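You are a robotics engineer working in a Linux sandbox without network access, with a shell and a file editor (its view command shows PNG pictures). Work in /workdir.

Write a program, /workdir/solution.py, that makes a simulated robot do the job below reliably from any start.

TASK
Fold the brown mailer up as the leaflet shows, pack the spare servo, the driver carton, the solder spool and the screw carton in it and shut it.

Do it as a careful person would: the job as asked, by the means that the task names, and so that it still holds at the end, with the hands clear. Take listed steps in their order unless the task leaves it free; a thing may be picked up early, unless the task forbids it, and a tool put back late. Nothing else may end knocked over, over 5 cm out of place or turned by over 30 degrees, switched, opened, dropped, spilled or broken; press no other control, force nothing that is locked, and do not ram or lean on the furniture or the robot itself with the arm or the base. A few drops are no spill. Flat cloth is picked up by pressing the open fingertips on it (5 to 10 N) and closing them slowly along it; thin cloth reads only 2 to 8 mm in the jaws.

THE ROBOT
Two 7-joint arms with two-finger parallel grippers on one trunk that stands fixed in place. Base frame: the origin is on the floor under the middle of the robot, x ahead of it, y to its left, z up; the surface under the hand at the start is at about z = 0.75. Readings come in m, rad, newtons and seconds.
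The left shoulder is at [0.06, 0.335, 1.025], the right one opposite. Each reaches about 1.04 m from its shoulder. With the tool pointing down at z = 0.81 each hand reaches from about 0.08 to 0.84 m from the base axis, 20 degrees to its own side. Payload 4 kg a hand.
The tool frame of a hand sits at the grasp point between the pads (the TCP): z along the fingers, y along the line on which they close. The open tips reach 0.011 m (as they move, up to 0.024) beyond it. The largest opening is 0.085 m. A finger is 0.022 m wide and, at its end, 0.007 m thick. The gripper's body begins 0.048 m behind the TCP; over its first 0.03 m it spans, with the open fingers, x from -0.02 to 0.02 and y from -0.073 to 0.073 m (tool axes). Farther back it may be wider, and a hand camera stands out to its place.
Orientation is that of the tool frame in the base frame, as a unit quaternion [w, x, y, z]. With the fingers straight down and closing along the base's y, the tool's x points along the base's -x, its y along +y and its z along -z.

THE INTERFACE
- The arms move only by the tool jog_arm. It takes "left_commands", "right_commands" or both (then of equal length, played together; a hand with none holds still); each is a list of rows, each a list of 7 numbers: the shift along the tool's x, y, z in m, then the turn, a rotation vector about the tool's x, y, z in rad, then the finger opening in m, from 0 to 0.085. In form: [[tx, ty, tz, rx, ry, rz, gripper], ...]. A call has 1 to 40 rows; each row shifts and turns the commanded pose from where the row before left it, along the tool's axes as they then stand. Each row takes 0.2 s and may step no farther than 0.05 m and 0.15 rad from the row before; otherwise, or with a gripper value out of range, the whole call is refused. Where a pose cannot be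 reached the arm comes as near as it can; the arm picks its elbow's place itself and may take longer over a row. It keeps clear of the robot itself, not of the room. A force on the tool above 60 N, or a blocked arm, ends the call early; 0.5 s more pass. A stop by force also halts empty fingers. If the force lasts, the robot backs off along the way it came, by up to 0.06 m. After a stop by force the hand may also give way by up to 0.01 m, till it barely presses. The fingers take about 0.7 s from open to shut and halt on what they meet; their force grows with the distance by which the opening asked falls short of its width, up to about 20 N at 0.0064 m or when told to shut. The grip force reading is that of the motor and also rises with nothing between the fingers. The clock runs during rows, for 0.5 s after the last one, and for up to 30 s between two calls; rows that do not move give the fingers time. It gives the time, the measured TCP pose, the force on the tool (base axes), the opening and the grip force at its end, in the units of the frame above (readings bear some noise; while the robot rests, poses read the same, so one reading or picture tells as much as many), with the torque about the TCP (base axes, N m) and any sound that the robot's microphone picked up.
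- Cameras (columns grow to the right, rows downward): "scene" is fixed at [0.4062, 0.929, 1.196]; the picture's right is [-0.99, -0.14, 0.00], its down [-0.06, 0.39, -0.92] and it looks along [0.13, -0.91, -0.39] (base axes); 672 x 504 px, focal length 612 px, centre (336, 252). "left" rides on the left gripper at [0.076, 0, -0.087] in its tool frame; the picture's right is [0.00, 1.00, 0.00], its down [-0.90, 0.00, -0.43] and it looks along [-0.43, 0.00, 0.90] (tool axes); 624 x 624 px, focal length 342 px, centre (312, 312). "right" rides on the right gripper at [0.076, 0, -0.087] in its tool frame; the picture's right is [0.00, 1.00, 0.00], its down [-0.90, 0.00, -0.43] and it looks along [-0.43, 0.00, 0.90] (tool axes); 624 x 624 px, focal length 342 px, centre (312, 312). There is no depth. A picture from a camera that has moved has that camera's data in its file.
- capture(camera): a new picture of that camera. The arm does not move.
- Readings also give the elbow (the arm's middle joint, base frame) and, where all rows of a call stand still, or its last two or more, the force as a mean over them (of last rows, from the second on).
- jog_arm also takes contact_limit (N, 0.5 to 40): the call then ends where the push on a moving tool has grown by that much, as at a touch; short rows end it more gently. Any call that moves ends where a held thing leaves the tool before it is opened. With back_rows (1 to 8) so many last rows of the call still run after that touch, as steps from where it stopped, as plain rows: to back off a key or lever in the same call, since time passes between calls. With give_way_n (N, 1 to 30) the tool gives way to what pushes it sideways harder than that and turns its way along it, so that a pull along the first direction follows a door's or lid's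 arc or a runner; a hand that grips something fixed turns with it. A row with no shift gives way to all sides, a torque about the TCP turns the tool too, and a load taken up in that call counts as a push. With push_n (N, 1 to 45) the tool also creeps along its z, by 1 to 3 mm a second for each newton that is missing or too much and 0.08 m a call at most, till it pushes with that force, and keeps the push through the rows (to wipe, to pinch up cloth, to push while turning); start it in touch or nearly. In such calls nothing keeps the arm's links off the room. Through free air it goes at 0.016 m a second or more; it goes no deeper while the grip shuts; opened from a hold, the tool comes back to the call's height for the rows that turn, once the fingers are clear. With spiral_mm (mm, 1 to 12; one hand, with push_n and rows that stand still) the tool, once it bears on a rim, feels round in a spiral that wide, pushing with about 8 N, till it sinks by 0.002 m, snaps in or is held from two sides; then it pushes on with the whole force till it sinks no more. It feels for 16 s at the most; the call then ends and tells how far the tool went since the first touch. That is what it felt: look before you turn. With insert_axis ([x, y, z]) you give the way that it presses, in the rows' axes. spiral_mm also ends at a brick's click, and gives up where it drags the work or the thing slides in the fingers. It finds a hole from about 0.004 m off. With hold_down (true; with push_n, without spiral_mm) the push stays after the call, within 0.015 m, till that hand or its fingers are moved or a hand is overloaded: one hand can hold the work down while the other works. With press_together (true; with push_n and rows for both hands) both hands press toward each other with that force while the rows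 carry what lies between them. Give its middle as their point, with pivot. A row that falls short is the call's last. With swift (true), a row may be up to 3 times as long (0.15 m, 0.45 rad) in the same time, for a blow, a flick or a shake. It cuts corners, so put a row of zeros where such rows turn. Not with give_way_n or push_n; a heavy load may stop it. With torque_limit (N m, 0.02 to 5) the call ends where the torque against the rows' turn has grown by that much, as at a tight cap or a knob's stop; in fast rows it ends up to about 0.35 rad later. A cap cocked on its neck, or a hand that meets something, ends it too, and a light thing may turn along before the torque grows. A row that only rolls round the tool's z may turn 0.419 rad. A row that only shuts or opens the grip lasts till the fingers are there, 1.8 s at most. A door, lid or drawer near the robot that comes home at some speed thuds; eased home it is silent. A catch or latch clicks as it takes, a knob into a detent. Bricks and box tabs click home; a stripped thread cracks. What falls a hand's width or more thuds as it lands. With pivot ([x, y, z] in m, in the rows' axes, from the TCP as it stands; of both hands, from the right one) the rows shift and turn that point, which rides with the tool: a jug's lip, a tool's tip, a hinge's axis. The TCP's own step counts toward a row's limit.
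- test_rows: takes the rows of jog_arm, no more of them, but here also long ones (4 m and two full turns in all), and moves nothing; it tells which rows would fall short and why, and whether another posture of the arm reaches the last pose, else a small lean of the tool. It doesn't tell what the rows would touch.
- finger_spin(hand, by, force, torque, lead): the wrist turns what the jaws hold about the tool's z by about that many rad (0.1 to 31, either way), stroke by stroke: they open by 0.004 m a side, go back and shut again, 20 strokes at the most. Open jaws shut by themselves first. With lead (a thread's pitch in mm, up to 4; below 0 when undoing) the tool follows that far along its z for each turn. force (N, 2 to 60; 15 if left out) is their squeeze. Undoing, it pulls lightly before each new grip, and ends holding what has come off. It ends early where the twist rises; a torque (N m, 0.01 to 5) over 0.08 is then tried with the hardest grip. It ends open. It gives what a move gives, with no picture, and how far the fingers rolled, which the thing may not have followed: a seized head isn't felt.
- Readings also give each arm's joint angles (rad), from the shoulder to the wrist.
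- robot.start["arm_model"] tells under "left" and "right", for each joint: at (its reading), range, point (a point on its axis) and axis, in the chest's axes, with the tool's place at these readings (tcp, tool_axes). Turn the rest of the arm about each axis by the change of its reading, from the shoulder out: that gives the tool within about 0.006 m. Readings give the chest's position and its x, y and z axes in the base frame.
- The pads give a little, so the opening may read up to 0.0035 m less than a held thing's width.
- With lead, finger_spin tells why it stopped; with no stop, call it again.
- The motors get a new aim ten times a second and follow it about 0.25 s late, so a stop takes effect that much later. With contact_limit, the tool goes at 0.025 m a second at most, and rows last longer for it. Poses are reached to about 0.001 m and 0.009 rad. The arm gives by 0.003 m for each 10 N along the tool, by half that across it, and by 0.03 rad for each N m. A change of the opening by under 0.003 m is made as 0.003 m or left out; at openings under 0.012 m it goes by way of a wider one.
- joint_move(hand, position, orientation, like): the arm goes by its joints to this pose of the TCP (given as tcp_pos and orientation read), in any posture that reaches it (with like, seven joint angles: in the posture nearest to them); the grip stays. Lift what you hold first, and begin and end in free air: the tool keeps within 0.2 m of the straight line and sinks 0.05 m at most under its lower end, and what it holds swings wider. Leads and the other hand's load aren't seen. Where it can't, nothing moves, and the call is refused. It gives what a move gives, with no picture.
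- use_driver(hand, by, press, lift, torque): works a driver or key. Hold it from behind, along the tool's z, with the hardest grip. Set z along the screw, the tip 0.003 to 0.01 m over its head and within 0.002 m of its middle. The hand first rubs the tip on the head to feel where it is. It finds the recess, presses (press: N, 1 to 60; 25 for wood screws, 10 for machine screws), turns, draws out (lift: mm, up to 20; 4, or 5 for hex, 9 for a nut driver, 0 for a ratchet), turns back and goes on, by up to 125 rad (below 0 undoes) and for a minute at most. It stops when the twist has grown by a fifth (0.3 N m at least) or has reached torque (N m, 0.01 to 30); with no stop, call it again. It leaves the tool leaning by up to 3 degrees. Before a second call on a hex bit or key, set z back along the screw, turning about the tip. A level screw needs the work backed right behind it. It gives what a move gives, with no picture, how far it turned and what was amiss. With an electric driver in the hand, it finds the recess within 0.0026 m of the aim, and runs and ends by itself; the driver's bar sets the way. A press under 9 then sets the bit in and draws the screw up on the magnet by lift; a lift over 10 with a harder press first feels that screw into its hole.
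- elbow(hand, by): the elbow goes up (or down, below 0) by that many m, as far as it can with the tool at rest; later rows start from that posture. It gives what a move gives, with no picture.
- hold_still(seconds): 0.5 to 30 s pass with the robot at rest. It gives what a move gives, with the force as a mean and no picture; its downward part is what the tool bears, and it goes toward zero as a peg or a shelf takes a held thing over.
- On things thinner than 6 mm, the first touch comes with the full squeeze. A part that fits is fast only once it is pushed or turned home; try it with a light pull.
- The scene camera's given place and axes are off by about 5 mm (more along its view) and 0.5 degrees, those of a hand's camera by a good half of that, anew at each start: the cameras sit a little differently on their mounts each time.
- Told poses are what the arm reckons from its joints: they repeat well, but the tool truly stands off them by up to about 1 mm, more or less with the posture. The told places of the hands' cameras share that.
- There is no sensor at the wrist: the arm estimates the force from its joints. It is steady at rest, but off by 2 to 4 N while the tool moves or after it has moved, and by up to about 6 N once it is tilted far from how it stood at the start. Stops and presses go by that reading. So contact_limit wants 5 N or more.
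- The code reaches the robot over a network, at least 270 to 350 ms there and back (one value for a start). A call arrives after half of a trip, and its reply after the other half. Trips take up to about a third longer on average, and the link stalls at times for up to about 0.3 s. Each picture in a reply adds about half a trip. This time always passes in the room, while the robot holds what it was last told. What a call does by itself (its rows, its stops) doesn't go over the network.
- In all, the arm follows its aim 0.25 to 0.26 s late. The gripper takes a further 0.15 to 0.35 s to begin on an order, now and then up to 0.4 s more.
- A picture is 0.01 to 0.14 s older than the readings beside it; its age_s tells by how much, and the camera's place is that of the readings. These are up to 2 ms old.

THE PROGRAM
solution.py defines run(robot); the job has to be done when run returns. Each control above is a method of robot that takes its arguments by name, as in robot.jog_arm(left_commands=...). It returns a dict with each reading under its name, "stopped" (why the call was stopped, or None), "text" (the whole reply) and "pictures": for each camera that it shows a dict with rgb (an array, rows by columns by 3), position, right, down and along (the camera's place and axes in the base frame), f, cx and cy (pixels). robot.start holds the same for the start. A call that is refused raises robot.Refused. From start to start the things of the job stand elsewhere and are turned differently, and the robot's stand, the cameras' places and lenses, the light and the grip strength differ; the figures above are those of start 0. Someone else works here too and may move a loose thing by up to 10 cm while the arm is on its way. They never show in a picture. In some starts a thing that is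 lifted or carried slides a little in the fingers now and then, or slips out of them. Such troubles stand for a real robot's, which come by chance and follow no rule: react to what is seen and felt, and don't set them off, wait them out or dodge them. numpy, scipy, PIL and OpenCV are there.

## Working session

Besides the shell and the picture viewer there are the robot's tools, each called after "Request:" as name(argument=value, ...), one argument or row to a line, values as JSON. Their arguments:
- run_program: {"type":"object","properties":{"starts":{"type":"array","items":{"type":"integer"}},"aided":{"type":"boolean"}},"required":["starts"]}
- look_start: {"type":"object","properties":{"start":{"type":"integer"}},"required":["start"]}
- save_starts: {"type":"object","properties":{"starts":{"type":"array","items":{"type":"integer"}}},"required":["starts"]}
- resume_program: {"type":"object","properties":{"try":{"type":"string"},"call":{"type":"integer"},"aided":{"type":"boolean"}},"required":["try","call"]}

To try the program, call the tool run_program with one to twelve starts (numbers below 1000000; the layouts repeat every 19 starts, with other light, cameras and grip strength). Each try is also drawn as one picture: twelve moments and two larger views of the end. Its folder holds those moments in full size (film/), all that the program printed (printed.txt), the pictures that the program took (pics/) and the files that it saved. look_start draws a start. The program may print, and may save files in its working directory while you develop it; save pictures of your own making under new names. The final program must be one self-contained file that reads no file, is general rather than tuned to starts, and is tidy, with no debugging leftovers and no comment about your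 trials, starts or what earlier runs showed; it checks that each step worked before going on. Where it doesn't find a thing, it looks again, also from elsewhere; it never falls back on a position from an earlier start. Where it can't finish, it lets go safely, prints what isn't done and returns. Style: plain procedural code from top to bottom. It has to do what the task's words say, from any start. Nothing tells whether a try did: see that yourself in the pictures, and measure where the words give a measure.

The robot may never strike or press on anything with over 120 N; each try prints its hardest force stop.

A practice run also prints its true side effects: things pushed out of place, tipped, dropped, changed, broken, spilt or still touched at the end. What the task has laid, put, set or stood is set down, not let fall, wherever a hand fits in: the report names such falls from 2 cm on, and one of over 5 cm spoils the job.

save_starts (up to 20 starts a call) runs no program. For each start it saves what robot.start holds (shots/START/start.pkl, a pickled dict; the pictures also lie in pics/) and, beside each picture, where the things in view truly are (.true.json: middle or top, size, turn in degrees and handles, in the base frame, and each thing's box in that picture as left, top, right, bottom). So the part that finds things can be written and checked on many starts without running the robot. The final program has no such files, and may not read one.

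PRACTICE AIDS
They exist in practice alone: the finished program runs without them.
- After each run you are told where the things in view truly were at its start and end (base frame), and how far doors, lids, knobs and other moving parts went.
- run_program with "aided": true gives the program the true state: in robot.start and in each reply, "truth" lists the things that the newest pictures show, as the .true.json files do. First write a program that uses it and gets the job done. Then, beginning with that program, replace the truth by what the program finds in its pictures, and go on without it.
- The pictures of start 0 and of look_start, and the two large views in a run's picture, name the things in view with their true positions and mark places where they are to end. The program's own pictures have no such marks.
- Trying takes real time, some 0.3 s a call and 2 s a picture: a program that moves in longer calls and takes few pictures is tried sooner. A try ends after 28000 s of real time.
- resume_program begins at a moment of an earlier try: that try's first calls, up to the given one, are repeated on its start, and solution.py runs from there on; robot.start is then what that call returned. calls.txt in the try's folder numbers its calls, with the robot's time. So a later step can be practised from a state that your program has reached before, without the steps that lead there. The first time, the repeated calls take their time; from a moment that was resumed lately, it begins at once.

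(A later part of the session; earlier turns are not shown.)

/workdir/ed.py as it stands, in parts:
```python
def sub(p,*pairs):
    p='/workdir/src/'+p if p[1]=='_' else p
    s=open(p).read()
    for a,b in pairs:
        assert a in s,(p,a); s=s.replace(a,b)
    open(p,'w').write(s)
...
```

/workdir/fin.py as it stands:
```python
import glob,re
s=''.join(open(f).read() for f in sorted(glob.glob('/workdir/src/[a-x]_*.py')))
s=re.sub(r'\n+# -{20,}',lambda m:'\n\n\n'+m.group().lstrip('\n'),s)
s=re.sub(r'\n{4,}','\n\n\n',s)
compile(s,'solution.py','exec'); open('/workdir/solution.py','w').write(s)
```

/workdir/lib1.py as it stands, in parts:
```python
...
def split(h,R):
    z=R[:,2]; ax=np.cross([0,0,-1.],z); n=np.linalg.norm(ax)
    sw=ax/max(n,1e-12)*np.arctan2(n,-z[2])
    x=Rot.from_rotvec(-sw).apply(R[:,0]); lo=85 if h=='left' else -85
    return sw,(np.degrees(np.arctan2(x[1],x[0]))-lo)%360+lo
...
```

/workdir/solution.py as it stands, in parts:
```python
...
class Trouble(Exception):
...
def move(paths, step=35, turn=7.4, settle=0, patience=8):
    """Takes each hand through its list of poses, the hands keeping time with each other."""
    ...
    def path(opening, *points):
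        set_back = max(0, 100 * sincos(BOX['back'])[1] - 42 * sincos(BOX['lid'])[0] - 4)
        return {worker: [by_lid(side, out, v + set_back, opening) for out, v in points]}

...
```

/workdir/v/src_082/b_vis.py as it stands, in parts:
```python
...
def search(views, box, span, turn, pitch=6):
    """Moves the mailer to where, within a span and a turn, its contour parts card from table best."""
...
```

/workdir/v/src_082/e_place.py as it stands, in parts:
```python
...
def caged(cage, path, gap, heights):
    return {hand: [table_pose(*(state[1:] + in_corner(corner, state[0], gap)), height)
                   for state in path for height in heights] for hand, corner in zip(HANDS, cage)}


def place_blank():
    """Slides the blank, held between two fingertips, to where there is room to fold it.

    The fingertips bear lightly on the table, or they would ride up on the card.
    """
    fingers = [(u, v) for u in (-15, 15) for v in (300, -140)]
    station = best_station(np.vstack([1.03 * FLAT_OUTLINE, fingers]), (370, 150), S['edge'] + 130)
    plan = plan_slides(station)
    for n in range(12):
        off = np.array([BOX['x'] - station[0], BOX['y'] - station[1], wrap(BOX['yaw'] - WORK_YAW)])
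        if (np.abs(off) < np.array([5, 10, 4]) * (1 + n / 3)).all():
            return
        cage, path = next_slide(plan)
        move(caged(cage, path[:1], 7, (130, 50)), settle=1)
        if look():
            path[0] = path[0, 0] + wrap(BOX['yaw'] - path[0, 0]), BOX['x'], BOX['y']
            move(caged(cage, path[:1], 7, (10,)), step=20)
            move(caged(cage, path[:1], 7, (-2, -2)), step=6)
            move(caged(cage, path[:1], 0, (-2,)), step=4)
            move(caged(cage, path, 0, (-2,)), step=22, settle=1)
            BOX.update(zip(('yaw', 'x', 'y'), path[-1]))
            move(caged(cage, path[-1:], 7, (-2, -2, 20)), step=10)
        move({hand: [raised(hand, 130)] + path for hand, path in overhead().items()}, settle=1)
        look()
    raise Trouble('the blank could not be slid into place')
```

View /workdir/t.png

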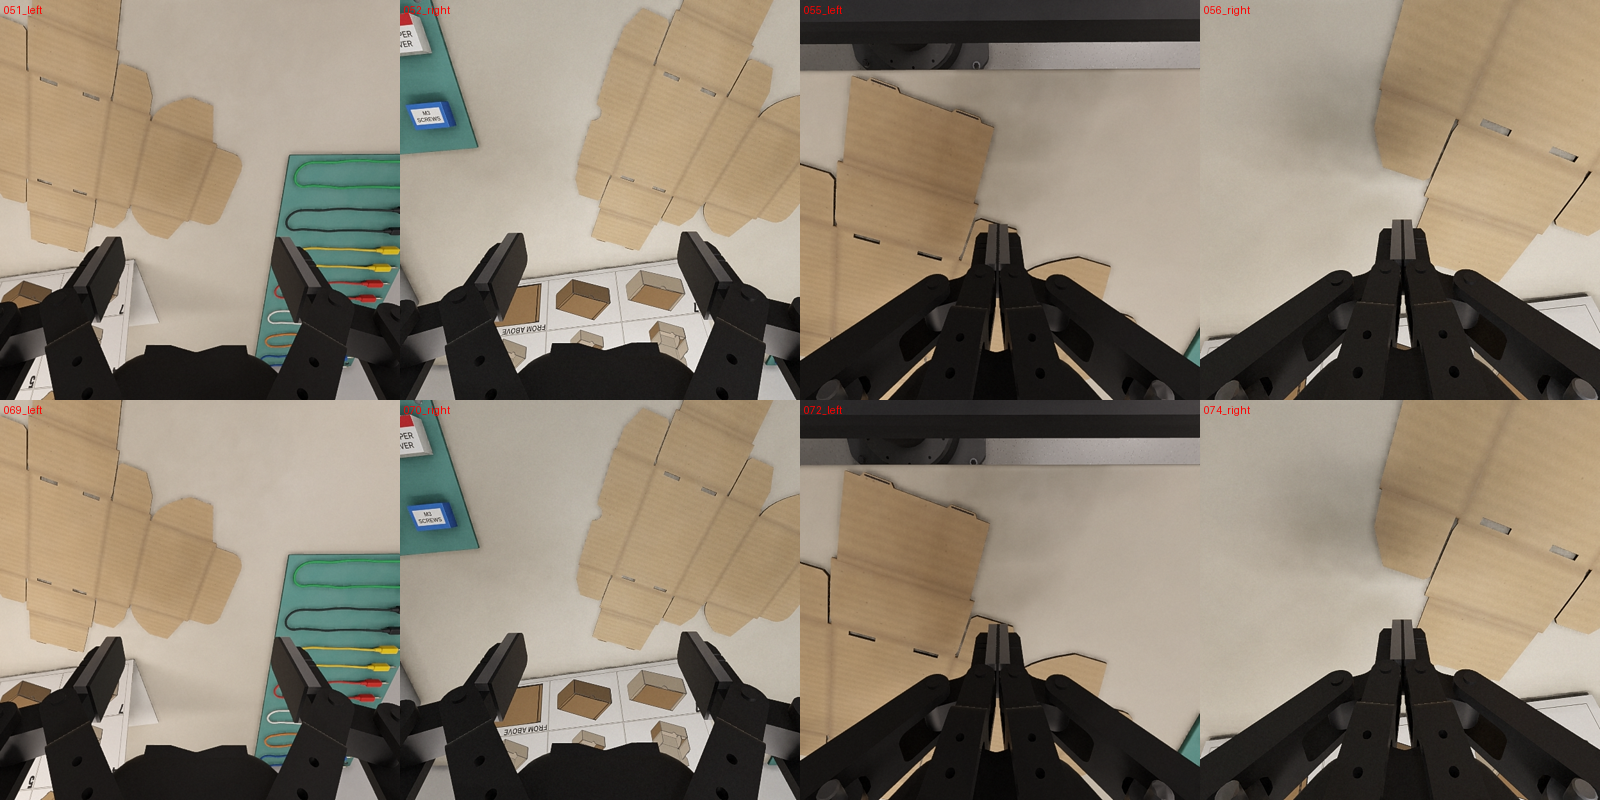

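```bash
cd /workdir && cat > e.py <<'E'
from ed import *
sub('e_place.py',("move(caged(cage, path[:1], 7, (-2, -2)), step=6)","move(caged(cage, path[:1], 7, (-2, -2)), step=3)"))
E
python3 e.py; python3 fin.py; cat src/b_vis.py; python3 - <<'E'
import ast,re
s=open('/workdir/solution.py').read(); t=ast.parse(s)
names=[n.name for n in t.body if isinstance(n,ast.FunctionDef)]+[x.id for n in t.body if isinstance(n,ast.Assign) for y in n.targets for x in ast.walk(y) if isinstance(x,ast.Name)]
print('unused',[n for n in names if len(re.findall(r'\b'+n+r'\b',s))<2])
print('dups',[n for n in set(names) if names.count(n)>1])
print([l for l in s.split('\n') if re.search(r'open\(|truth|pickle|imwrite|print\(',l)])
E
```

```text
# ---------------------------------------------------------------- seeing

def make_view(hand, picture):
    """A hand camera's picture with its pose; 'warmth' is high on card and low on the table."""
    rgb = cv2.GaussianBlur(picture['rgb'].astype(np.float32), (0, 0), 0.7)
    return {'hand': hand, 'rgb': rgb, 'warmth': np.log(rgb[..., 0] + 4) - np.log(rgb[..., 2] + 4),
            'place': 1000 * np.array(picture['position']),
            'axes': np.column_stack([picture['right'], picture['down'], picture['along']]),
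            'zoom': max(1, 330 / (1000 * picture['position'][2] - TABLE)),
            'f': picture['f'], 'centre': np.array([picture['cx'], picture['cy']]) - 0.5}


def mark_card(view):
    """Adds how much each pixel looks like card, and where a black gripper hides the scene."""
    view['card'] = np.float32(np.clip((view['warmth'] - S['table warmth'][view['hand']] - 0.03) / 0.24, 0, 1))
    view['hidden'] = ((view['rgb'].max(2) < 62) & (view['card'] < 0.9)).astype(np.float32)
    view['gain'] = (view['card'] - 0.5) * (1 - view['hidden'])
    return view


def camera_pose(view, mounts=None):
    """A mount is the camera's shift and turn on the hand, and the tilt by which the arm misjudges the hand."""
    shift, turn, tilt = np.split((mounts or S['mounts'])[view['hand']], (3, 6))
    turn, tilt = Rotation.from_rotvec([turn, [*tilt, 0]], degrees=True).as_matrix()
    return view['place'] + view['axes'] @ shift, tilt @ view['axes'] @ turn


def project(view, points, mounts=None):
    place, axes = camera_pose(view, mounts)
    local = (points - place) @ axes
    return view['centre'] + view['f'] * local[..., :2] / np.maximum(local[..., 2:], 20)


def sample(image, pixels, outside=0):
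    flat = pixels.reshape(-1, pixels.shape[-2], 2).astype(np.float32)
    values = cv2.remap(image, flat, None, cv2.INTER_LINEAR, borderValue=(outside,) * 3)
    return values.reshape(pixels.shape[:-1] + image.shape[2:])


def silhouette(view, shape, scale=1):
    mask = np.zeros([scale * n for n in view['warmth'].shape], np.uint8)
    for corners, _, _ in shape:
        pixels = np.int32(np.round(((project(view, corners) + 0.5) * scale - 0.5) * 8))
        low, high = np.split(pixels, 2)
        sides = np.stack([low, np.roll(low, 1, 0), np.roll(high, 1, 0), high], 1)
        for face in (low, high, *sides):
            cv2.fillPoly(mask, [face], 1, shift=3)
    return mask


def agreement(views, box):
    """The card-coloured pixels in the mailer's silhouette, less the others."""
    shape = mailer_shape(box)
    return sum(view['gain'][silhouette(view, shape) > 0].sum() for view in views)


def rim_points(shape):
    return np.vstack([part[1] for part in shape])


def contour(view, shape):
    """The rim points that lie on the silhouette: their indices, pixels and outward normals."""
    pixels = project(view, rim_points(shape))
    way = project(view, np.vstack([part[2] for part in shape])) - pixels
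    normal = way[:, ::-1] * (1, -1) / (np.linalg.norm(way, axis=1, keepdims=True) + 1e-9)
    mask = silhouette(view, shape, 2)

    def clear(sign):
        probe = pixels[:, None] + sign * normal[:, None] * np.array([0.9, 2.5, 5])[:, None]
        return sample(mask, 2 * probe + 0.5, outside=1).max(1) == 0

    ahead, behind = clear(1), clear(-1)
    index = np.flatnonzero(ahead != behind)
    return index, pixels[index], normal[index] * np.where(ahead[index], 1, -1)[:, None]


def edge_matches(view, shape, reach):
    """Where the picture's edges cross the contour's normals, and which contour points are in sight."""
    index, pixels, normal = contour(view, shape)
    if len(index) == 0:
        return index, pixels, normal, index
    normal = normal * view['zoom']
    steps = np.arange(-reach - 2.5, reach + 2.6, 0.5)
    probe = pixels[:, None] + normal[:, None] * steps[:, None]
    across = normal[:, None, ::-1] * (1.2, -1.2)
    profile = sum(sample(view['card'], probe + k * across) for k in (-1, 0, 1)) / 3
    kernel = np.array([1, 1, 1, 1, 1, 0, -1, -1, -1, -1, -1]) / 5
    fall = np.lib.stride_tricks.sliding_window_view(profile, 11, 1) @ kernel
    best = np.clip(fall.argmax(1), 1, fall.shape[1] - 2)
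    a, b, c = (fall[np.arange(len(best)), best + k] for k in (-1, 0, 1))
    offset = steps[best + 5] + 0.25 * np.clip((a - c) / np.minimum(a - 2 * b + c, -1e-6), -2, 2)
    target = pixels + normal * offset[:, None]
    beside = target[:, None] + normal[:, None] * np.array([-3, 3])[:, None]
    in_sight = sample(view['hidden'], beside, outside=1).max(1) < 0.5
    found = in_sight & (b > 0.4) & (b >= np.maximum(a, c))
    return index[found], target[found], normal[found] / view['zoom'] ** 2, index[in_sight]


def refine(views, state, free, reaches=(9, 4, 2.5), calibrate=False):
    """Fits the free entries of a state (name: expected spread) to the edges in the views.

    With calibrate, the cameras' mounts are fitted too. Returns the share of the contour that fits.
    """
    names = list(free)
    prior = np.r_[[state[n] for n in names], np.zeros(16 * calibrate)]
    spread = np.r_[[free[n] for n in names], [3, 3, 3, 0.4, 0.4, 0.4, 0.08, 0.08] * 2 * calibrate]
    x = np.r_[prior[:len(names)], *[S['mounts'][h] for h in HANDS if calibrate]]

    def unpack(x):
        mounts = dict(zip(HANDS, x[-16:].reshape(2, 8))) if calibrate else S['mounts']
        return {**state, **dict(zip(names, x))}, mounts

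    def misfit(x):
        trial, mounts = unpack(x)
        points = rim_points(mailer_shape(trial))
        return np.concatenate([((project(view, points[i], mounts) - target) * normal).sum(1)
                               for view, (i, target, normal, _) in zip(views, matches)]
                              + [2 * (x - prior) / spread])

    for reach in reaches:
        shape = mailer_shape(state)
        matches = [edge_matches(view, shape, reach) for view in views]
        x = least_squares(misfit, x, loss='cauchy', f_scale=reach / 3, x_scale=spread, max_nfev=12).x
        fitted, S['mounts'] = unpack(x)
        state.update(fitted)
    return (np.abs(misfit(x)[:-len(x)]) < 1.5).sum() / max(30, sum(len(m[3]) for m in matches))


def search(views, box, span, turn, pitch=6):
    """Moves the mailer to where, within a span and a turn, its contour parts card from table best."""
    shape = mailer_shape(box)
    origin = box_frame(box)[0]
    steps = np.arange(-span, span + 1, pitch)
    shifts = np.stack(np.meshgrid(steps, steps, [0]), -1).reshape(-1, 1, 3)
    turns = np.arange(-turn, turn + 1, 3)
    score = np.zeros((len(turns), len(shifts)))
    for view in views:
        index, _, normal = contour(view, shape)
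        every = max(1, len(index) // 80)
        points, normal = rim_points(shape)[index[::every]], normal[::every]
        place, axes = camera_pose(view)
        outward = 7 * normal @ axes[:, :2].T
        for k, angle in enumerate(turns if len(index) else ()):
            for sign in (-1, 1):
                moved = (points + sign * outward - origin) @ rot(UP, angle).T + origin + shifts
                score[k] -= sign * sample(view['gain'], project(view, moved)).sum(1)
    k, n = np.unravel_index(score.argmax(), score.shape)
    box.update(x=box['x'] + shifts[n, 0, 0], y=box['y'] + shifts[n, 0, 1], yaw=wrap(box['yaw'] + turns[k]))


def top_view(view, image, xs, ys, z=TABLE):
    """An image laid flat on the table: rows follow xs, columns ys."""
    grid = np.stack(np.meshgrid(xs, ys, [z], indexing='ij'), -1)[:, :, 0]
    return sample(image, project(view, grid))

unused ['run']
dups []
["            print(f'While trying to {words}: {trouble}')", "    print('Not done: ' + '; '.join(step[0] for step in left_over) if left_over else 'The mailer is folded, packed and shut.')"]
```

```bash
cd /workdir && cp solution.py v/final_083.py; rm -rf v/src_083; cp -r src v/src_083; diff v/final_082.py solution.py
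```

```text
698c698
<             move(caged(cage, path[:1], 7, (-2, -2)), step=6)
---
>             move(caged(cage, path[:1], 7, (-2, -2)), step=3)
```

Request:
run_program(
  starts=[119,120,121,123,125,126,128,129,130,146],
)

```text
start 119: the program ran to its end; ended at 861 s after 367 calls; force stops 0; side effects: none; picture: runs/083_start119/film.png
truly, at the start (base frame, m): brown mailer middle [0.39, 0.251, 0.751], turned -92.0 degrees; spare servo middle [0.503, -0.059, 0.766], turned -87.0 degrees; brown mailer inside top [0.394, 0.251, 0.753], turned -92.0 degrees; driver carton middle [0.507, -0.143, 0.764], turned -87.0 degrees; solder spool middle [0.413, -0.064, 0.765], turned -87.0 degrees; screw carton middle [0.417, -0.148, 0.764], turned -87.0 degrees; picking board middle [0.46, -0.103, 0.753], turned -87.0 degrees; brown mailer right outer wall middle [0.387, 0.138, 0.751], turned to -0.0 degrees (shut 90.0, open 0.0); brown mailer right back ear middle [0.469, 0.145, 0.751], turned to 0.0 degrees (shut 90.0, open 0.0); brown mailer back wall middle [0.473, 0.248, 0.751], turned to -0.0 degrees (shut 90.0, open 0.0); brown mailer right wall top middle [0.386, 0.106, 0.751], turned to 0.0 degrees (shut 90.0, open 0.0); brown mailer right front ear middle [0.306, 0.149, 0.751], turned to -0.0 degrees (shut 90.0, open 0.0); brown mailer front wall middle [0.307, 0.253, 0.751], turned to 0.0 degrees (shut 90.0, open 0.0); brown mailer right inner wall middle [0.385, 0.074, 0.751], turned to 0.0 degrees (shut 90.0, open 0.0); brown mailer right lid wing middle [0.553, 0.153, 0.751], turned to 0.0 degrees (shut 90.0, open 0.0); brown mailer lid middle [0.554, 0.246, 0.751], turned to -0.0 degrees (shut 90.0, open 0.0)
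truly, at the end (base frame, m): brown mailer right wall top middle [0.382, 0.091, 0.809], turned to 91.4 degrees (shut 90.0, open 0.0); brown mailer left wall top middle [0.38, 0.252, 0.809], turned to 92.3 degrees (shut 90.0, open 0.0); brown mailer right outer wall middle [0.382, 0.088, 0.781], turned to 89.5 degrees (shut 90.0, open 0.0); brown mailer left outer wall middle [0.38, 0.255, 0.781], turned to 89.5 degrees (shut 90.0, open 0.0); brown mailer right inner wall middle [0.382, 0.095, 0.781], turned to 87.9 degrees (shut 90.0, open 0.0); brown mailer right lid wing middle [0.383, 0.103, 0.786], turned to 98.5 degrees (shut 90.0, open 0.0); brown mailer left inner wall middle [0.38, 0.248, 0.781], turned to 87.0 degrees (shut 90.0, open 0.0); brown mailer left lid wing middle [0.381, 0.241, 0.786], turned to 98.3 degrees (shut 90.0, open 0.0); brown mailer lid middle [0.381, 0.172, 0.807], turned to 91.4 degrees (shut 90.0, open 0.0); picking board middle [0.46, -0.103, 0.753], turned -87.0 degrees; brown mailer front wall middle [0.327, 0.171, 0.78], turned to 89.3 degrees (shut 90.0, open 0.0); brown mailer tuck flap middle [0.33, 0.171, 0.779], turned to 88.1 degrees (shut 90.0, open 0.0); brown mailer back wall middle [0.434, 0.172, 0.781], turned to 91.1 degrees (shut 90.0, open 0.0)
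truly, parts that move: brown mailer right outer wall turns from 90 (shut) to 0 (open) degrees: -0 at the start, -0 to 90.5 on the way, 89.5 at the end; brown mailer right back ear turns from 90 (shut) to 0 (open) degrees: 0 at the start, -54.1 to 147.6 on the way, 89.5 at the end; brown mailer back wall turns from 90 (shut) to 0 (open) degrees: -0 at the start, -0 to 154.9 on the way, 91.1 at the end; brown mailer right wall top turns from 90 (shut) to 0 (open) degrees: 0 at the start, -0.5 to 99.4 on the way, 91.4 at the end; brown mailer right front ear turns from 90 (shut) to 0 (open) degrees: -0 at the start, -27.2 to 151.4 on the way, 89.5 at the end; brown mailer front wall turns from 90 (shut) to 0 (open) degrees: 0 at the start, 0 to 146.1 on the way, 89.3 at the end; brown mailer right inner wall turns from 90 (shut) to 0 (open) degrees: 0 at the start, 0 to 108.7 on the way, 87.9 at the end; brown mailer right lid wing turns from 90 (shut) to 0 (open) degrees: 0 at the start, 0 to 172 on the way, 98.5 at the end
The mailer is folded, packed and shut.

start 120: the program ran to its end; ended at 847 s after 373 calls; force stops 0; side effects: none; picture: runs/083_start120/film.png
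truly, at the start (base frame, m): brown mailer middle [0.439, 0.159, 0.751], turned -168.0 degrees; spare servo middle [0.545, -0.168, 0.766], turned -90.0 degrees; brown mailer inside top [0.44, 0.155, 0.753], turned -168.0 degrees; driver carton middle [0.545, -0.252, 0.764], turned -90.0 degrees; solder spool middle [0.455, -0.168, 0.765], turned -90.0 degrees; screw carton middle [0.455, -0.252, 0.764], turned -90.0 degrees; brown mailer left back ear middle [0.557, 0.099, 0.751], turned to 0.0 degrees (shut 90.0, open 0.0); brown mailer left outer wall middle [0.549, 0.181, 0.751], turned to -0.0 degrees (shut 90.0, open 0.0); brown mailer back wall middle [0.455, 0.077, 0.751], turned to -0.0 degrees (shut 90.0, open 0.0); brown mailer left wall top middle [0.581, 0.188, 0.751], turned to 0.0 degrees (shut 90.0, open 0.0); brown mailer left lid wing middle [0.563, 0.016, 0.751], turned to 0.0 degrees (shut 90.0, open 0.0); brown mailer left inner wall middle [0.612, 0.194, 0.751], turned to 0.0 degrees (shut 90.0, open 0.0); brown mailer lid middle [0.472, -0.003, 0.751], turned to -0.0 degrees (shut 90.0, open 0.0); picking board middle [0.5, -0.21, 0.753], turned -90.0 degrees; brown mailer left front ear middle [0.524, 0.259, 0.751], turned to -0.0 degrees (shut 90.0, open 0.0); brown mailer front wall middle [0.422, 0.24, 0.751], turned to 0.0 degrees (shut 90.0, open 0.0)
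truly, at the end (base frame, m): brown mailer right wall top middle [0.38, 0.091, 0.809], turned to 92.6 degrees (shut 90.0, open 0.0); brown mailer left wall top middle [0.381, 0.251, 0.809], turned to 92.2 degrees (shut 90.0, open 0.0); brown mailer right outer wall middle [0.38, 0.087, 0.781], turned to 89.5 degrees (shut 90.0, open 0.0); brown mailer left outer wall middle [0.381, 0.254, 0.781], turned to 89.5 degrees (shut 90.0, open 0.0); brown mailer right inner wall middle [0.38, 0.094, 0.781], turned to 86.7 degrees (shut 90.0, open 0.0); brown mailer right lid wing middle [0.381, 0.102, 0.786], turned to 97.9 degrees (shut 90.0, open 0.0); brown mailer left inner wall middle [0.381, 0.247, 0.781], turned to 87.1 degrees (shut 90.0, open 0.0); brown mailer left lid wing middle [0.381, 0.24, 0.786], turned to 98.1 degrees (shut 90.0, open 0.0); brown mailer lid middle [0.381, 0.171, 0.807], turned to 91.3 degrees (shut 90.0, open 0.0); brown mailer front wall middle [0.326, 0.171, 0.78], turned to 89.2 degrees (shut 90.0, open 0.0); brown mailer tuck flap middle [0.329, 0.171, 0.779], turned to 88.2 degrees (shut 90.0, open 0.0); brown mailer back wall middle [0.434, 0.171, 0.781], turned to 91.2 degrees (shut 90.0, open 0.0); picking board middle [0.5, -0.21, 0.753], turned -90.0 degrees
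truly, parts that move: brown mailer left back ear turns from 90 (shut) to 0 (open) degrees: 0 at the start, -55.2 to 140.4 on the way, 89.5 at the end; brown mailer left outer wall turns from 90 (shut) to 0 (open) degrees: -0 at the start, -0 to 90.5 on the way, 89.5 at the end; brown mailer back wall turns from 90 (shut) to 0 (open) degrees: -0 at the start, -0 to 155.2 on the way, 91.2 at the end; brown mailer left wall top turns from 90 (shut) to 0 (open) degrees: 0 at the start, 0 to 98.8 on the way, 92.2 at the end; brown mailer left lid wing turns from 90 (shut) to 0 (open) degrees: 0 at the start, 0 to 172 on the way, 98.1 at the end; brown mailer left inner wall turns from 90 (shut) to 0 (open) degrees: 0 at the start, 0 to 110.6 on the way, 87.1 at the end; brown mailer lid turns from 90 (shut) to 0 (open) degrees: -0 at the start, -41.6 to 91.4 on the way, 91.3 at the end; brown mailer left front ear turns from 90 (shut) to 0 (open) degrees: -0 at the start, -23.7 to 160 on the way, 89.5 at the end
The mailer is folded, packed and shut.

start 121: the program ran to its end; ended at 825 s after 378 calls; force stops 0; side effects: none; picture: runs/083_start121/film.png
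truly, at the start (base frame, m): brown mailer middle [0.322, 0.162, 0.751], turned -108.0 degrees; spare servo middle [0.457, -0.166, 0.766], turned 160.0 degrees; brown mailer inside top [0.325, 0.161, 0.753], turned -108.0 degrees; driver carton middle [0.378, -0.136, 0.764], turned 160.0 degrees; solder spool middle [0.488, -0.081, 0.765], turned 160.0 degrees; screw carton middle [0.409, -0.052, 0.764], turned 160.0 degrees; orange t-shirt middle [0.615, -0.364, 0.789], its own corners (two of the hem, then the upper outer ends) [[0.62, -0.283, 0.756], [0.638, -0.359, 0.755], [0.517, -0.38, 0.755], [0.688, -0.303, 0.757]], the middle of its top edge [0.563, -0.456, 0.756], 17% lying open; picking board middle [0.433, -0.109, 0.753], turned 160.0 degrees; shirt tub middle [0.605, -0.355, 0.79], turned -180.0 degrees; brown mailer back wall middle [0.401, 0.136, 0.751], turned to -0.0 degrees (shut 90.0, open 0.0); brown mailer left back ear middle [0.432, 0.235, 0.751], turned to 0.0 degrees (shut 90.0, open 0.0); brown mailer lid middle [0.478, 0.11, 0.751], turned to -0.0 degrees (shut 90.0, open 0.0); brown mailer left lid wing middle [0.508, 0.199, 0.751], turned to 0.0 degrees (shut 90.0, open 0.0); brown mailer left outer wall middle [0.357, 0.269, 0.751], turned to -0.0 degrees (shut 90.0, open 0.0); brown mailer right back ear middle [0.366, 0.038, 0.751], turned to 0.0 degrees (shut 90.0, open 0.0); brown mailer left wall top middle [0.368, 0.3, 0.751], turned to 0.0 degrees (shut 90.0, open 0.0)
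truly, at the end (base frame, m): brown mailer right wall top middle [0.38, 0.092, 0.81], turned to 88.8 degrees (shut 90.0, open 0.0); brown mailer left wall top middle [0.379, 0.252, 0.809], turned to 92.3 degrees (shut 90.0, open 0.0); brown mailer right outer wall middle [0.38, 0.089, 0.781], turned to 89.5 degrees (shut 90.0, open 0.0); brown mailer left front ear middle [0.348, 0.252, 0.779], turned to 89.5 degrees (shut 90.0, open 0.0); brown mailer left outer wall middle [0.379, 0.256, 0.781], turned to 89.5 degrees (shut 90.0, open 0.0); brown mailer right inner wall middle [0.38, 0.096, 0.781], turned to 90.4 degrees (shut 90.0, open 0.0); brown mailer right lid wing middle [0.38, 0.103, 0.786], turned to 98.0 degrees (shut 90.0, open 0.0); brown mailer left inner wall middle [0.379, 0.249, 0.781], turned to 87.0 degrees (shut 90.0, open 0.0); brown mailer left lid wing middle [0.379, 0.241, 0.786], turned to 98.1 degrees (shut 90.0, open 0.0); brown mailer lid middle [0.38, 0.172, 0.807], turned to 91.3 degrees (shut 90.0, open 0.0); picking board middle [0.449, -0.105, 0.753], turned 152.0 degrees; brown mailer front wall middle [0.325, 0.172, 0.78], turned to 89.2 degrees (shut 90.0, open 0.0); brown mailer tuck flap middle [0.328, 0.172, 0.779], turned to 88.2 degrees (shut 90.0, open 0.0); brown mailer back wall middle [0.433, 0.173, 0.781], turned to 91.2 degrees (shut 90.0, open 0.0); mailer leaflet middle [0.75, 0.238, 0.883], turned -90.0 degrees
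truly, parts that move: brown mailer back wall turns from 90 (shut) to 0 (open) degrees: -0 at the start, -0 to 154.6 on the way, 91.2 at the end; brown mailer left back ear turns from 90 (shut) to 0 (open) degrees: 0 at the start, -53.3 to 146.6 on the way, 89.5 at the end; brown mailer lid turns from 90 (shut) to 0 (open) degrees: -0 at the start, -41.3 to 91.3 on the way, 91.3 at the end; brown mailer left lid wing turns from 90 (shut) to 0 (open) degrees: 0 at the start, 0 to 172 on the way, 98.1 at the end; brown mailer left outer wall turns from 90 (shut) to 0 (open) degrees: -0 at the start, -0 to 90.4 on the way, 89.5 at the end; brown mailer right back ear turns from 90 (shut) to 0 (open) degrees: 0 at the start, -53.3 to 150.2 on the way, 89.5 at the end; brown mailer left wall top turns from 90 (shut) to 0 (open) degrees: 0 at the start, 0 to 99.4 on the way, 92.3 at the end; brown mailer right lid wing turns from 90 (shut) to 0 (open) degrees: 0 at the start, 0 to 172 on the way, 98 at the end
The mailer is folded, packed and shut.

start 123: the program ran to its end; ended at 839 s after 372 calls; force stops 0; side effects: none; picture: runs/083_start123/film.png
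truly, at the start (base frame, m): brown mailer middle [0.455, 0.071, 0.751], turned 4.0 degrees; spare servo middle [0.541, -0.204, 0.766], turned -136.0 degrees; brown mailer inside top [0.455, 0.075, 0.753], turned 4.0 degrees; driver carton middle [0.48, -0.262, 0.764], turned -136.0 degrees; solder spool middle [0.478, -0.139, 0.765], turned -136.0 degrees; screw carton middle [0.418, -0.198, 0.764], turned -136.0 degrees; brown mailer back wall middle [0.449, 0.154, 0.751], turned to -0.0 degrees (shut 90.0, open 0.0); brown mailer left back ear middle [0.345, 0.145, 0.751], turned to 0.0 degrees (shut 90.0, open 0.0); picking board middle [0.479, -0.201, 0.753], turned -136.0 degrees; brown mailer left outer wall middle [0.343, 0.063, 0.751], turned to -0.0 degrees (shut 90.0, open 0.0); brown mailer right back ear middle [0.552, 0.161, 0.751], turned to 0.0 degrees (shut 90.0, open 0.0); brown mailer front wall middle [0.461, -0.011, 0.751], turned to 0.0 degrees (shut 90.0, open 0.0); brown mailer right outer wall middle [0.567, 0.08, 0.751], turned to -0.0 degrees (shut 90.0, open 0.0); brown mailer lid middle [0.442, 0.235, 0.751], turned to -0.0 degrees (shut 90.0, open 0.0); brown mailer left wall top middle [0.311, 0.06, 0.751], turned to 0.0 degrees (shut 90.0, open 0.0); brown mailer left lid wing middle [0.349, 0.229, 0.751], turned to 0.0 degrees (shut 90.0, open 0.0)
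truly, at the end (base frame, m): brown mailer middle [0.382, 0.171, 0.751], turned -90.0 degrees; brown mailer right wall top middle [0.382, 0.091, 0.809], turned to 91.2 degrees (shut 90.0, open 0.0); brown mailer left wall top middle [0.382, 0.251, 0.809], turned to 93.2 degrees (shut 90.0, open 0.0); brown mailer right outer wall middle [0.382, 0.087, 0.781], turned to 89.5 degrees (shut 90.0, open 0.0); brown mailer left outer wall middle [0.382, 0.254, 0.781], turned to 89.5 degrees (shut 90.0, open 0.0); brown mailer right inner wall middle [0.382, 0.094, 0.781], turned to 88.1 degrees (shut 90.0, open 0.0); brown mailer right lid wing middle [0.383, 0.102, 0.786], turned to 98.2 degrees (shut 90.0, open 0.0); brown mailer left inner wall middle [0.382, 0.247, 0.781], turned to 86.1 degrees (shut 90.0, open 0.0); brown mailer left lid wing middle [0.383, 0.24, 0.786], turned to 98.1 degrees (shut 90.0, open 0.0); brown mailer lid middle [0.383, 0.171, 0.807], turned to 91.3 degrees (shut 90.0, open 0.0); brown mailer front wall middle [0.328, 0.171, 0.78], turned to 89.2 degrees (shut 90.0, open 0.0); brown mailer tuck flap middle [0.331, 0.171, 0.779], turned to 88.3 degrees (shut 90.0, open 0.0); brown mailer back wall middle [0.436, 0.171, 0.781], turned to 91.3 degrees (shut 90.0, open 0.0); picking board middle [0.479, -0.201, 0.753], turned -136.0 degrees
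truly, parts that move: brown mailer back wall turns from 90 (shut) to 0 (open) degrees: -0 at the start, -0 to 153.3 on the way, 91.3 at the end; brown mailer left back ear turns from 90 (shut) to 0 (open) degrees: 0 at the start, -48.7 to 149.7 on the way, 89.5 at the end; brown mailer left outer wall turns from 90 (shut) to 0 (open) degrees: -0 at the start, -0 to 90.4 on the way, 89.5 at the end; brown mailer right back ear turns from 90 (shut) to 0 (open) degrees: 0 at the start, -48.7 to 148.6 on the way, 89.5 at the end; brown mailer front wall turns from 90 (shut) to 0 (open) degrees: 0 at the start, 0 to 144.1 on the way, 89.2 at the end; brown mailer right outer wall turns from 90 (shut) to 0 (open) degrees: -0 at the start, -0.2 to 90.5 on the way, 89.5 at the end; brown mailer lid turns from 90 (shut) to 0 (open) degrees: -0 at the start, -41.5 to 91.3 on the way, 91.3 at the end; brown mailer left wall top turns from 90 (shut) to 0 (open) degrees: 0 at the start, 0 to 99.2 on the way, 93.2 at the end
The mailer is folded, packed and shut.

start 125: the program ran to its end; ended at 834 s after 374 calls; force stops 0; side effects: none; picture: runs/083_start125/film.png
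truly, at the start (base frame, m): brown mailer middle [0.367, 0.148, 0.751], turned -123.0 degrees; spare servo middle [0.514, -0.151, 0.766], turned -90.0 degrees; brown mailer inside top [0.37, 0.145, 0.753], turned -123.0 degrees; driver carton middle [0.514, -0.235, 0.764], turned -90.0 degrees; solder spool middle [0.424, -0.151, 0.765], turned -90.0 degrees; screw carton middle [0.424, -0.235, 0.764], turned -90.0 degrees; brown mailer left lid wing middle [0.556, 0.135, 0.751], turned to 0.0 degrees (shut 90.0, open 0.0); brown mailer lid middle [0.505, 0.057, 0.751], turned to -0.0 degrees (shut 90.0, open 0.0); brown mailer left back ear middle [0.492, 0.19, 0.751], turned to 0.0 degrees (shut 90.0, open 0.0); brown mailer back wall middle [0.437, 0.102, 0.751], turned to -0.0 degrees (shut 90.0, open 0.0); brown mailer tuck flap middle [0.57, 0.015, 0.751], turned to -0.0 degrees (shut 90.0, open 0.0); picking board middle [0.469, -0.193, 0.753], turned -90.0 degrees; brown mailer right lid wing middle [0.454, -0.021, 0.751], turned to 0.0 degrees (shut 90.0, open 0.0); brown mailer left outer wall middle [0.429, 0.242, 0.751], turned to -0.0 degrees (shut 90.0, open 0.0); brown mailer left wall top middle [0.446, 0.269, 0.751], turned to 0.0 degrees (shut 90.0, open 0.0); brown mailer right back ear middle [0.379, 0.016, 0.751], turned to 0.0 degrees (shut 90.0, open 0.0)
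truly, at the end (base frame, m): brown mailer middle [0.382, 0.17, 0.751], turned -89.0 degrees; brown mailer right wall top middle [0.383, 0.09, 0.809], turned to 93.4 degrees (shut 90.0, open 0.0); brown mailer left wall top middle [0.381, 0.251, 0.809], turned to 92.3 degrees (shut 90.0, open 0.0); brown mailer right front ear middle [0.353, 0.09, 0.779], turned to 89.5 degrees (shut 90.0, open 0.0); brown mailer right outer wall middle [0.383, 0.087, 0.781], turned to 89.5 degrees (shut 90.0, open 0.0); brown mailer left front ear middle [0.351, 0.25, 0.779], turned to 89.5 degrees (shut 90.0, open 0.0); brown mailer left outer wall middle [0.381, 0.254, 0.781], turned to 89.5 degrees (shut 90.0, open 0.0); brown mailer right inner wall middle [0.383, 0.094, 0.781], turned to 85.9 degrees (shut 90.0, open 0.0); brown mailer right lid wing middle [0.384, 0.102, 0.786], turned to 98.4 degrees (shut 90.0, open 0.0); brown mailer left inner wall middle [0.382, 0.247, 0.781], turned to 87.0 degrees (shut 90.0, open 0.0); brown mailer left lid wing middle [0.382, 0.239, 0.786], turned to 98.5 degrees (shut 90.0, open 0.0); brown mailer lid middle [0.383, 0.17, 0.807], turned to 91.3 degrees (shut 90.0, open 0.0); brown mailer front wall middle [0.328, 0.17, 0.78], turned to 89.2 degrees (shut 90.0, open 0.0); brown mailer tuck flap middle [0.331, 0.17, 0.779], turned to 88.2 degrees (shut 90.0, open 0.0); brown mailer back wall middle [0.436, 0.171, 0.781], turned to 91.2 degrees (shut 90.0, open 0.0); picking board middle [0.469, -0.193, 0.753], turned -90.0 degrees
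truly, parts that move: brown mailer left lid wing turns from 90 (shut) to 0 (open) degrees: 0 at the start, 0 to 172 on the way, 98.5 at the end; brown mailer lid turns from 90 (shut) to 0 (open) degrees: -0 at the start, -41.6 to 91.3 on the way, 91.3 at the end; brown mailer left back ear turns from 90 (shut) to 0 (open) degrees: 0 at the start, -51.2 to 147.7 on the way, 89.5 at the end; brown mailer back wall turns from 90 (shut) to 0 (open) degrees: -0 at the start, -0 to 154 on the way, 91.2 at the end; brown mailer tuck flap turns from 90 (shut) to 0 (open) degrees: -0 at the start, -32.1 to 110.8 on the way, 88.2 at the end; brown mailer right lid wing turns from 90 (shut) to 0 (open) degrees: 0 at the start, 0 to 172 on the way, 98.4 at the end; brown mailer left outer wall turns from 90 (shut) to 0 (open) degrees: -0 at the start, -0 to 90.5 on the way, 89.5 at the end; brown mailer left wall top turns from 90 (shut) to 0 (open) degrees: 0 at the start, 0 to 99.1 on the way, 92.3 at the end
The mailer is folded, packed and shut.

start 126: the program ran to its end; ended at 862 s after 384 calls; force stops 0; side effects: none; picture: runs/083_start126/film.png
truly, at the start (base frame, m): brown mailer middle [0.49, 0.14, 0.751], turned -156.0 degrees; spare servo middle [0.59, -0.243, 0.766], turned -94.0 degrees; brown mailer inside top [0.491, 0.137, 0.753], turned -156.0 degrees; driver carton middle [0.585, -0.327, 0.764], turned -94.0 degrees; solder spool middle [0.5, -0.238, 0.765], turned -94.0 degrees; screw carton middle [0.495, -0.322, 0.764], turned -94.0 degrees; picking board middle [0.543, -0.282, 0.753], turned -94.0 degrees; brown mailer right back ear middle [0.428, 0.024, 0.751], turned to 0.0 degrees (shut 90.0, open 0.0);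 brown mailer back wall middle [0.524, 0.064, 0.751], turned to -0.0 degrees (shut 90.0, open 0.0); brown mailer right outer wall middle [0.387, 0.095, 0.751], turned to -0.0 degrees (shut 90.0, open 0.0); brown mailer right wall top middle [0.357, 0.081, 0.751], turned to 0.0 degrees (shut 90.0, open 0.0); brown mailer right lid wing middle [0.472, -0.048, 0.751], turned to 0.0 degrees (shut 90.0, open 0.0); brown mailer right inner wall middle [0.328, 0.068, 0.751], turned to 0.0 degrees (shut 90.0, open 0.0); brown mailer lid middle [0.557, -0.01, 0.751], turned to -0.0 degrees (shut 90.0, open 0.0); brown mailer right front ear middle [0.362, 0.173, 0.751], turned to -0.0 degrees (shut 90.0, open 0.0); brown mailer front wall middle [0.456, 0.216, 0.751], turned to 0.0 degrees (shut 90.0, open 0.0)
truly, at the end (base frame, m): brown mailer right wall top middle [0.382, 0.087, 0.809], turned to 92.6 degrees (shut 90.0, open 0.0); brown mailer left wall top middle [0.378, 0.247, 0.809], turned to 92.1 degrees (shut 90.0, open 0.0); brown mailer right outer wall middle [0.382, 0.083, 0.781], turned to 89.5 degrees (shut 90.0, open 0.0); brown mailer left outer wall middle [0.378, 0.25, 0.781], turned to 89.5 degrees (shut 90.0, open 0.0); brown mailer right inner wall middle [0.382, 0.091, 0.781], turned to 86.7 degrees (shut 90.0, open 0.0); brown mailer right lid wing middle [0.382, 0.098, 0.786], turned to 97.6 degrees (shut 90.0, open 0.0); brown mailer left inner wall middle [0.379, 0.243, 0.781], turned to 87.2 degrees (shut 90.0, open 0.0); brown mailer left lid wing middle [0.379, 0.236, 0.786], turned to 98.4 degrees (shut 90.0, open 0.0); brown mailer lid middle [0.38, 0.167, 0.807], turned to 91.4 degrees (shut 90.0, open 0.0); brown mailer front wall middle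 [0.326, 0.166, 0.78], turned to 89.3 degrees (shut 90.0, open 0.0); brown mailer tuck flap middle [0.329, 0.166, 0.779], turned to 88.1 degrees (shut 90.0, open 0.0); brown mailer back wall middle [0.433, 0.168, 0.781], turned to 91.1 degrees (shut 90.0, open 0.0); picking board middle [0.543, -0.282, 0.753], turned -94.0 degrees
truly, parts that move: brown mailer right back ear turns from 90 (shut) to 0 (open) degrees: 0 at the start, -51.8 to 148.2 on the way, 89.9 at the end; brown mailer back wall turns from 90 (shut) to 0 (open) degrees: -0 at the start, -0 to 154.2 on the way, 91.1 at the end; brown mailer right outer wall turns from 90 (shut) to 0 (open) degrees: -0 at the start, -3.1 to 90.5 on the way, 89.5 at the end; brown mailer right wall top turns from 90 (shut) to 0 (open) degrees: 0 at the start, -0.5 to 99.5 on the way, 92.6 at the end; brown mailer right lid wing turns from 90 (shut) to 0 (open) degrees: 0 at the start, 0 to 172 on the way, 97.6 at the end; brown mailer right inner wall turns from 90 (shut) to 0 (open) degrees: 0 at the start, 0 to 108.9 on the way, 86.7 at the end; brown mailer lid turns from 90 (shut) to 0 (open) degrees: -0 at the start, -41.8 to 91.4 on the way, 91.4 at the end; brown mailer right front ear turns from 90 (shut) to 0 (open) degrees: -0 at the start, -22.7 to 153.2 on the way, 89.5 at the end
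The mailer is folded, packed and shut.

start 128: the program ran to its end; ended at 840 s after 368 calls; force stops 0; side effects: none; picture: runs/083_start128/film.png
truly, at the start (base frame, m): brown mailer middle [0.359, 0.238, 0.751], turned -83.0 degrees; spare servo middle [0.445, -0.059, 0.766], turned -85.0 degrees; brown mailer inside top [0.363, 0.239, 0.753], turned -83.0 degrees; driver carton middle [0.452, -0.142, 0.764], turned -85.0 degrees; solder spool middle [0.355, -0.066, 0.765], turned -85.0 degrees; screw carton middle [0.362, -0.15, 0.764], turned -85.0 degrees; brown mailer left lid wing middle [0.511, 0.351, 0.751], turned to 0.0 degrees (shut 90.0, open 0.0); brown mailer lid middle [0.522, 0.259, 0.751], turned to -0.0 degrees (shut 90.0, open 0.0); brown mailer tuck flap middle [0.599, 0.269, 0.751], turned to -0.0 degrees (shut 90.0, open 0.0); brown mailer left back ear middle [0.426, 0.351, 0.751], turned to 0.0 degrees (shut 90.0, open 0.0); brown mailer back wall middle [0.441, 0.249, 0.751], turned to -0.0 degrees (shut 90.0, open 0.0); brown mailer right lid wing middle [0.534, 0.166, 0.751], turned to 0.0 degrees (shut 90.0, open 0.0); picking board middle [0.403, -0.104, 0.753], turned -85.0 degrees; brown mailer left outer wall middle [0.344, 0.35, 0.751], turned to -0.0 degrees (shut 90.0, open 0.0); brown mailer left wall top middle [0.34, 0.382, 0.751], turned to 0.0 degrees (shut 90.0, open 0.0); brown mailer right back ear middle [0.453, 0.146, 0.751], turned to 0.0 degrees (shut 90.0, open 0.0)
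truly, at the end (base frame, m): brown mailer middle [0.378, 0.173, 0.751], turned -89.0 degrees; brown mailer right wall top middle [0.38, 0.092, 0.809], turned to 91.1 degrees (shut 90.0, open 0.0); brown mailer left wall top middle [0.376, 0.253, 0.809], turned to 92.3 degrees (shut 90.0, open 0.0); brown mailer right front ear middle [0.349, 0.092, 0.779], turned to 89.5 degrees (shut 90.0, open 0.0); brown mailer left front ear middle [0.346, 0.252, 0.779], turned to 89.5 degrees (shut 90.0, open 0.0); brown mailer right outer wall middle [0.38, 0.089, 0.781], turned to 89.5 degrees (shut 90.0, open 0.0); brown mailer left outer wall middle [0.376, 0.256, 0.781], turned to 89.5 degrees (shut 90.0, open 0.0); brown mailer right inner wall middle [0.38, 0.096, 0.781], turned to 88.2 degrees (shut 90.0, open 0.0); brown mailer right lid wing middle [0.38, 0.104, 0.786], turned to 98.1 degrees (shut 90.0, open 0.0); brown mailer left inner wall middle [0.376, 0.249, 0.781], turned to 86.9 degrees (shut 90.0, open 0.0); brown mailer left lid wing middle [0.377, 0.242, 0.786], turned to 98.1 degrees (shut 90.0, open 0.0); picking board middle [0.403, -0.104, 0.753], turned -85.0 degrees; brown mailer lid middle [0.378, 0.173, 0.807], turned to 91.3 degrees (shut 90.0, open 0.0); brown mailer front wall middle [0.324, 0.171, 0.78], turned to 89.2 degrees (shut 90.0, open 0.0); brown mailer tuck flap middle [0.327, 0.172, 0.779], turned to 88.3 degrees (shut 90.0, open 0.0); brown mailer back wall middle [0.431, 0.174, 0.781], turned to 91.2 degrees (shut 90.0, open 0.0)
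truly, parts that move: brown mailer left lid wing turns from 90 (shut) to 0 (open) degrees: 0 at the start, 0 to 172 on the way, 98.1 at the end; brown mailer lid turns from 90 (shut) to 0 (open) degrees: -0 at the start, -41.6 to 91.3 on the way, 91.3 at the end; brown mailer tuck flap turns from 90 (shut) to 0 (open) degrees: -0 at the start, -31.8 to 114.7 on the way, 88.3 at the end; brown mailer left back ear turns from 90 (shut) to 0 (open) degrees: 0 at the start, -53.2 to 148.4 on the way, 89.5 at the end; brown mailer back wall turns from 90 (shut) to 0 (open) degrees: -0 at the start, -0 to 154.6 on the way, 91.2 at the end; brown mailer right lid wing turns from 90 (shut) to 0 (open) degrees: 0 at the start, 0 to 172 on the way, 98.1 at the end; brown mailer left outer wall turns from 90 (shut) to 0 (open) degrees: -0 at the start, -0 to 90.4 on the way, 89.5 at the end; brown mailer left wall top turns from 90 (shut) to 0 (open) degrees: 0 at the start, 0 to 99.4 on the way, 92.3 at the end
The mailer is folded, packed and shut.

start 129: the program ran to its end; ended at 893 s after 390 calls; force stops 0; side effects: none; picture: runs/083_start129/film.png
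truly, at the start (base frame, m): brown mailer middle [0.485, 0.122, 0.751], turned -53.0 degrees; spare servo middle [0.361, -0.26, 0.766], turned 100.0 degrees; brown mailer inside top [0.488, 0.124, 0.753], turned -53.0 degrees; driver carton middle [0.346, -0.177, 0.764], turned 100.0 degrees; solder spool middle [0.449, -0.245, 0.765], turned 100.0 degrees; screw carton middle [0.435, -0.162, 0.764], turned 100.0 degrees; brown mailer back wall middle [0.551, 0.172, 0.751], turned to -0.0 degrees (shut 90.0, open 0.0); brown mailer left back ear middle [0.488, 0.254, 0.751], turned to 0.0 degrees (shut 90.0, open 0.0); brown mailer left outer wall middle [0.417, 0.211, 0.751], turned to -0.0 degrees (shut 90.0, open 0.0); brown mailer lid middle [0.616, 0.221, 0.751], turned to -0.0 degrees (shut 90.0, open 0.0); brown mailer right back ear middle [0.613, 0.088, 0.751], turned to 0.0 degrees (shut 90.0, open 0.0); brown mailer left lid wing middle [0.561, 0.296, 0.751], turned to 0.0 degrees (shut 90.0, open 0.0); brown mailer left wall top middle [0.398, 0.237, 0.751], turned to 0.0 degrees (shut 90.0, open 0.0); brown mailer front wall middle [0.419, 0.072, 0.751], turned to 0.0 degrees (shut 90.0, open 0.0); brown mailer right outer wall middle [0.553, 0.032, 0.751], turned to -0.0 degrees (shut 90.0, open 0.0); brown mailer left front ear middle [0.358, 0.155, 0.751], turned to -0.0 degrees (shut 90.0, open 0.0)
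truly, at the end (base frame, m): brown mailer right wall top middle [0.38, 0.093, 0.81], turned to 88.4 degrees (shut 90.0, open 0.0); brown mailer left wall top middle [0.376, 0.253, 0.809], turned to 92.5 degrees (shut 90.0, open 0.0); brown mailer right outer wall middle [0.38, 0.089, 0.781], turned to 89.5 degrees (shut 90.0, open 0.0); brown mailer left outer wall middle [0.376, 0.257, 0.781], turned to 89.5 degrees (shut 90.0, open 0.0); brown mailer right inner wall middle [0.38, 0.097, 0.781], turned to 90.9 degrees (shut 90.0, open 0.0); brown mailer right lid wing middle [0.381, 0.104, 0.786], turned to 97.8 degrees (shut 90.0, open 0.0); brown mailer left inner wall middle [0.376, 0.249, 0.781], turned to 86.8 degrees (shut 90.0, open 0.0); brown mailer left lid wing middle [0.377, 0.242, 0.786], turned to 98.3 degrees (shut 90.0, open 0.0); brown mailer lid middle [0.378, 0.173, 0.807], turned to 91.3 degrees (shut 90.0, open 0.0); brown mailer front wall middle [0.324, 0.172, 0.78], turned to 89.2 degrees (shut 90.0, open 0.0); brown mailer tuck flap middle [0.327, 0.172, 0.779], turned to 88.3 degrees (shut 90.0, open 0.0); brown mailer back wall middle [0.431, 0.174, 0.781], turned to 91.2 degrees (shut 90.0, open 0.0); picking board middle [0.398, -0.211, 0.753], turned 100.0 degrees
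truly, parts that move: brown mailer back wall turns from 90 (shut) to 0 (open) degrees: -0 at the start, -0 to 153.1 on the way, 91.2 at the end; brown mailer left back ear turns from 90 (shut) to 0 (open) degrees: 0 at the start, -48.1 to 148.3 on the way, 89.5 at the end; brown mailer left outer wall turns from 90 (shut) to 0 (open) degrees: -0 at the start, -0 to 90.5 on the way, 89.5 at the end; brown mailer lid turns from 90 (shut) to 0 (open) degrees: -0 at the start, -41.2 to 91.3 on the way, 91.3 at the end; brown mailer right back ear turns from 90 (shut) to 0 (open) degrees: 0 at the start, -48.1 to 144.5 on the way, 90 at the end; brown mailer left lid wing turns from 90 (shut) to 0 (open) degrees: 0 at the start, 0 to 172 on the way, 98.3 at the end; brown mailer left wall top turns from 90 (shut) to 0 (open) degrees: 0 at the start, 0 to 99 on the way, 92.5 at the end; brown mailer front wall turns from 90 (shut) to 0 (open) degrees: 0 at the start, 0 to 148.2 on the way, 89.2 at the end
The mailer is folded, packed and shut.

start 130: the program ran to its end; ended at 875 s after 376 calls; force stops 0; side effects: none; picture: runs/083_start130/film.png
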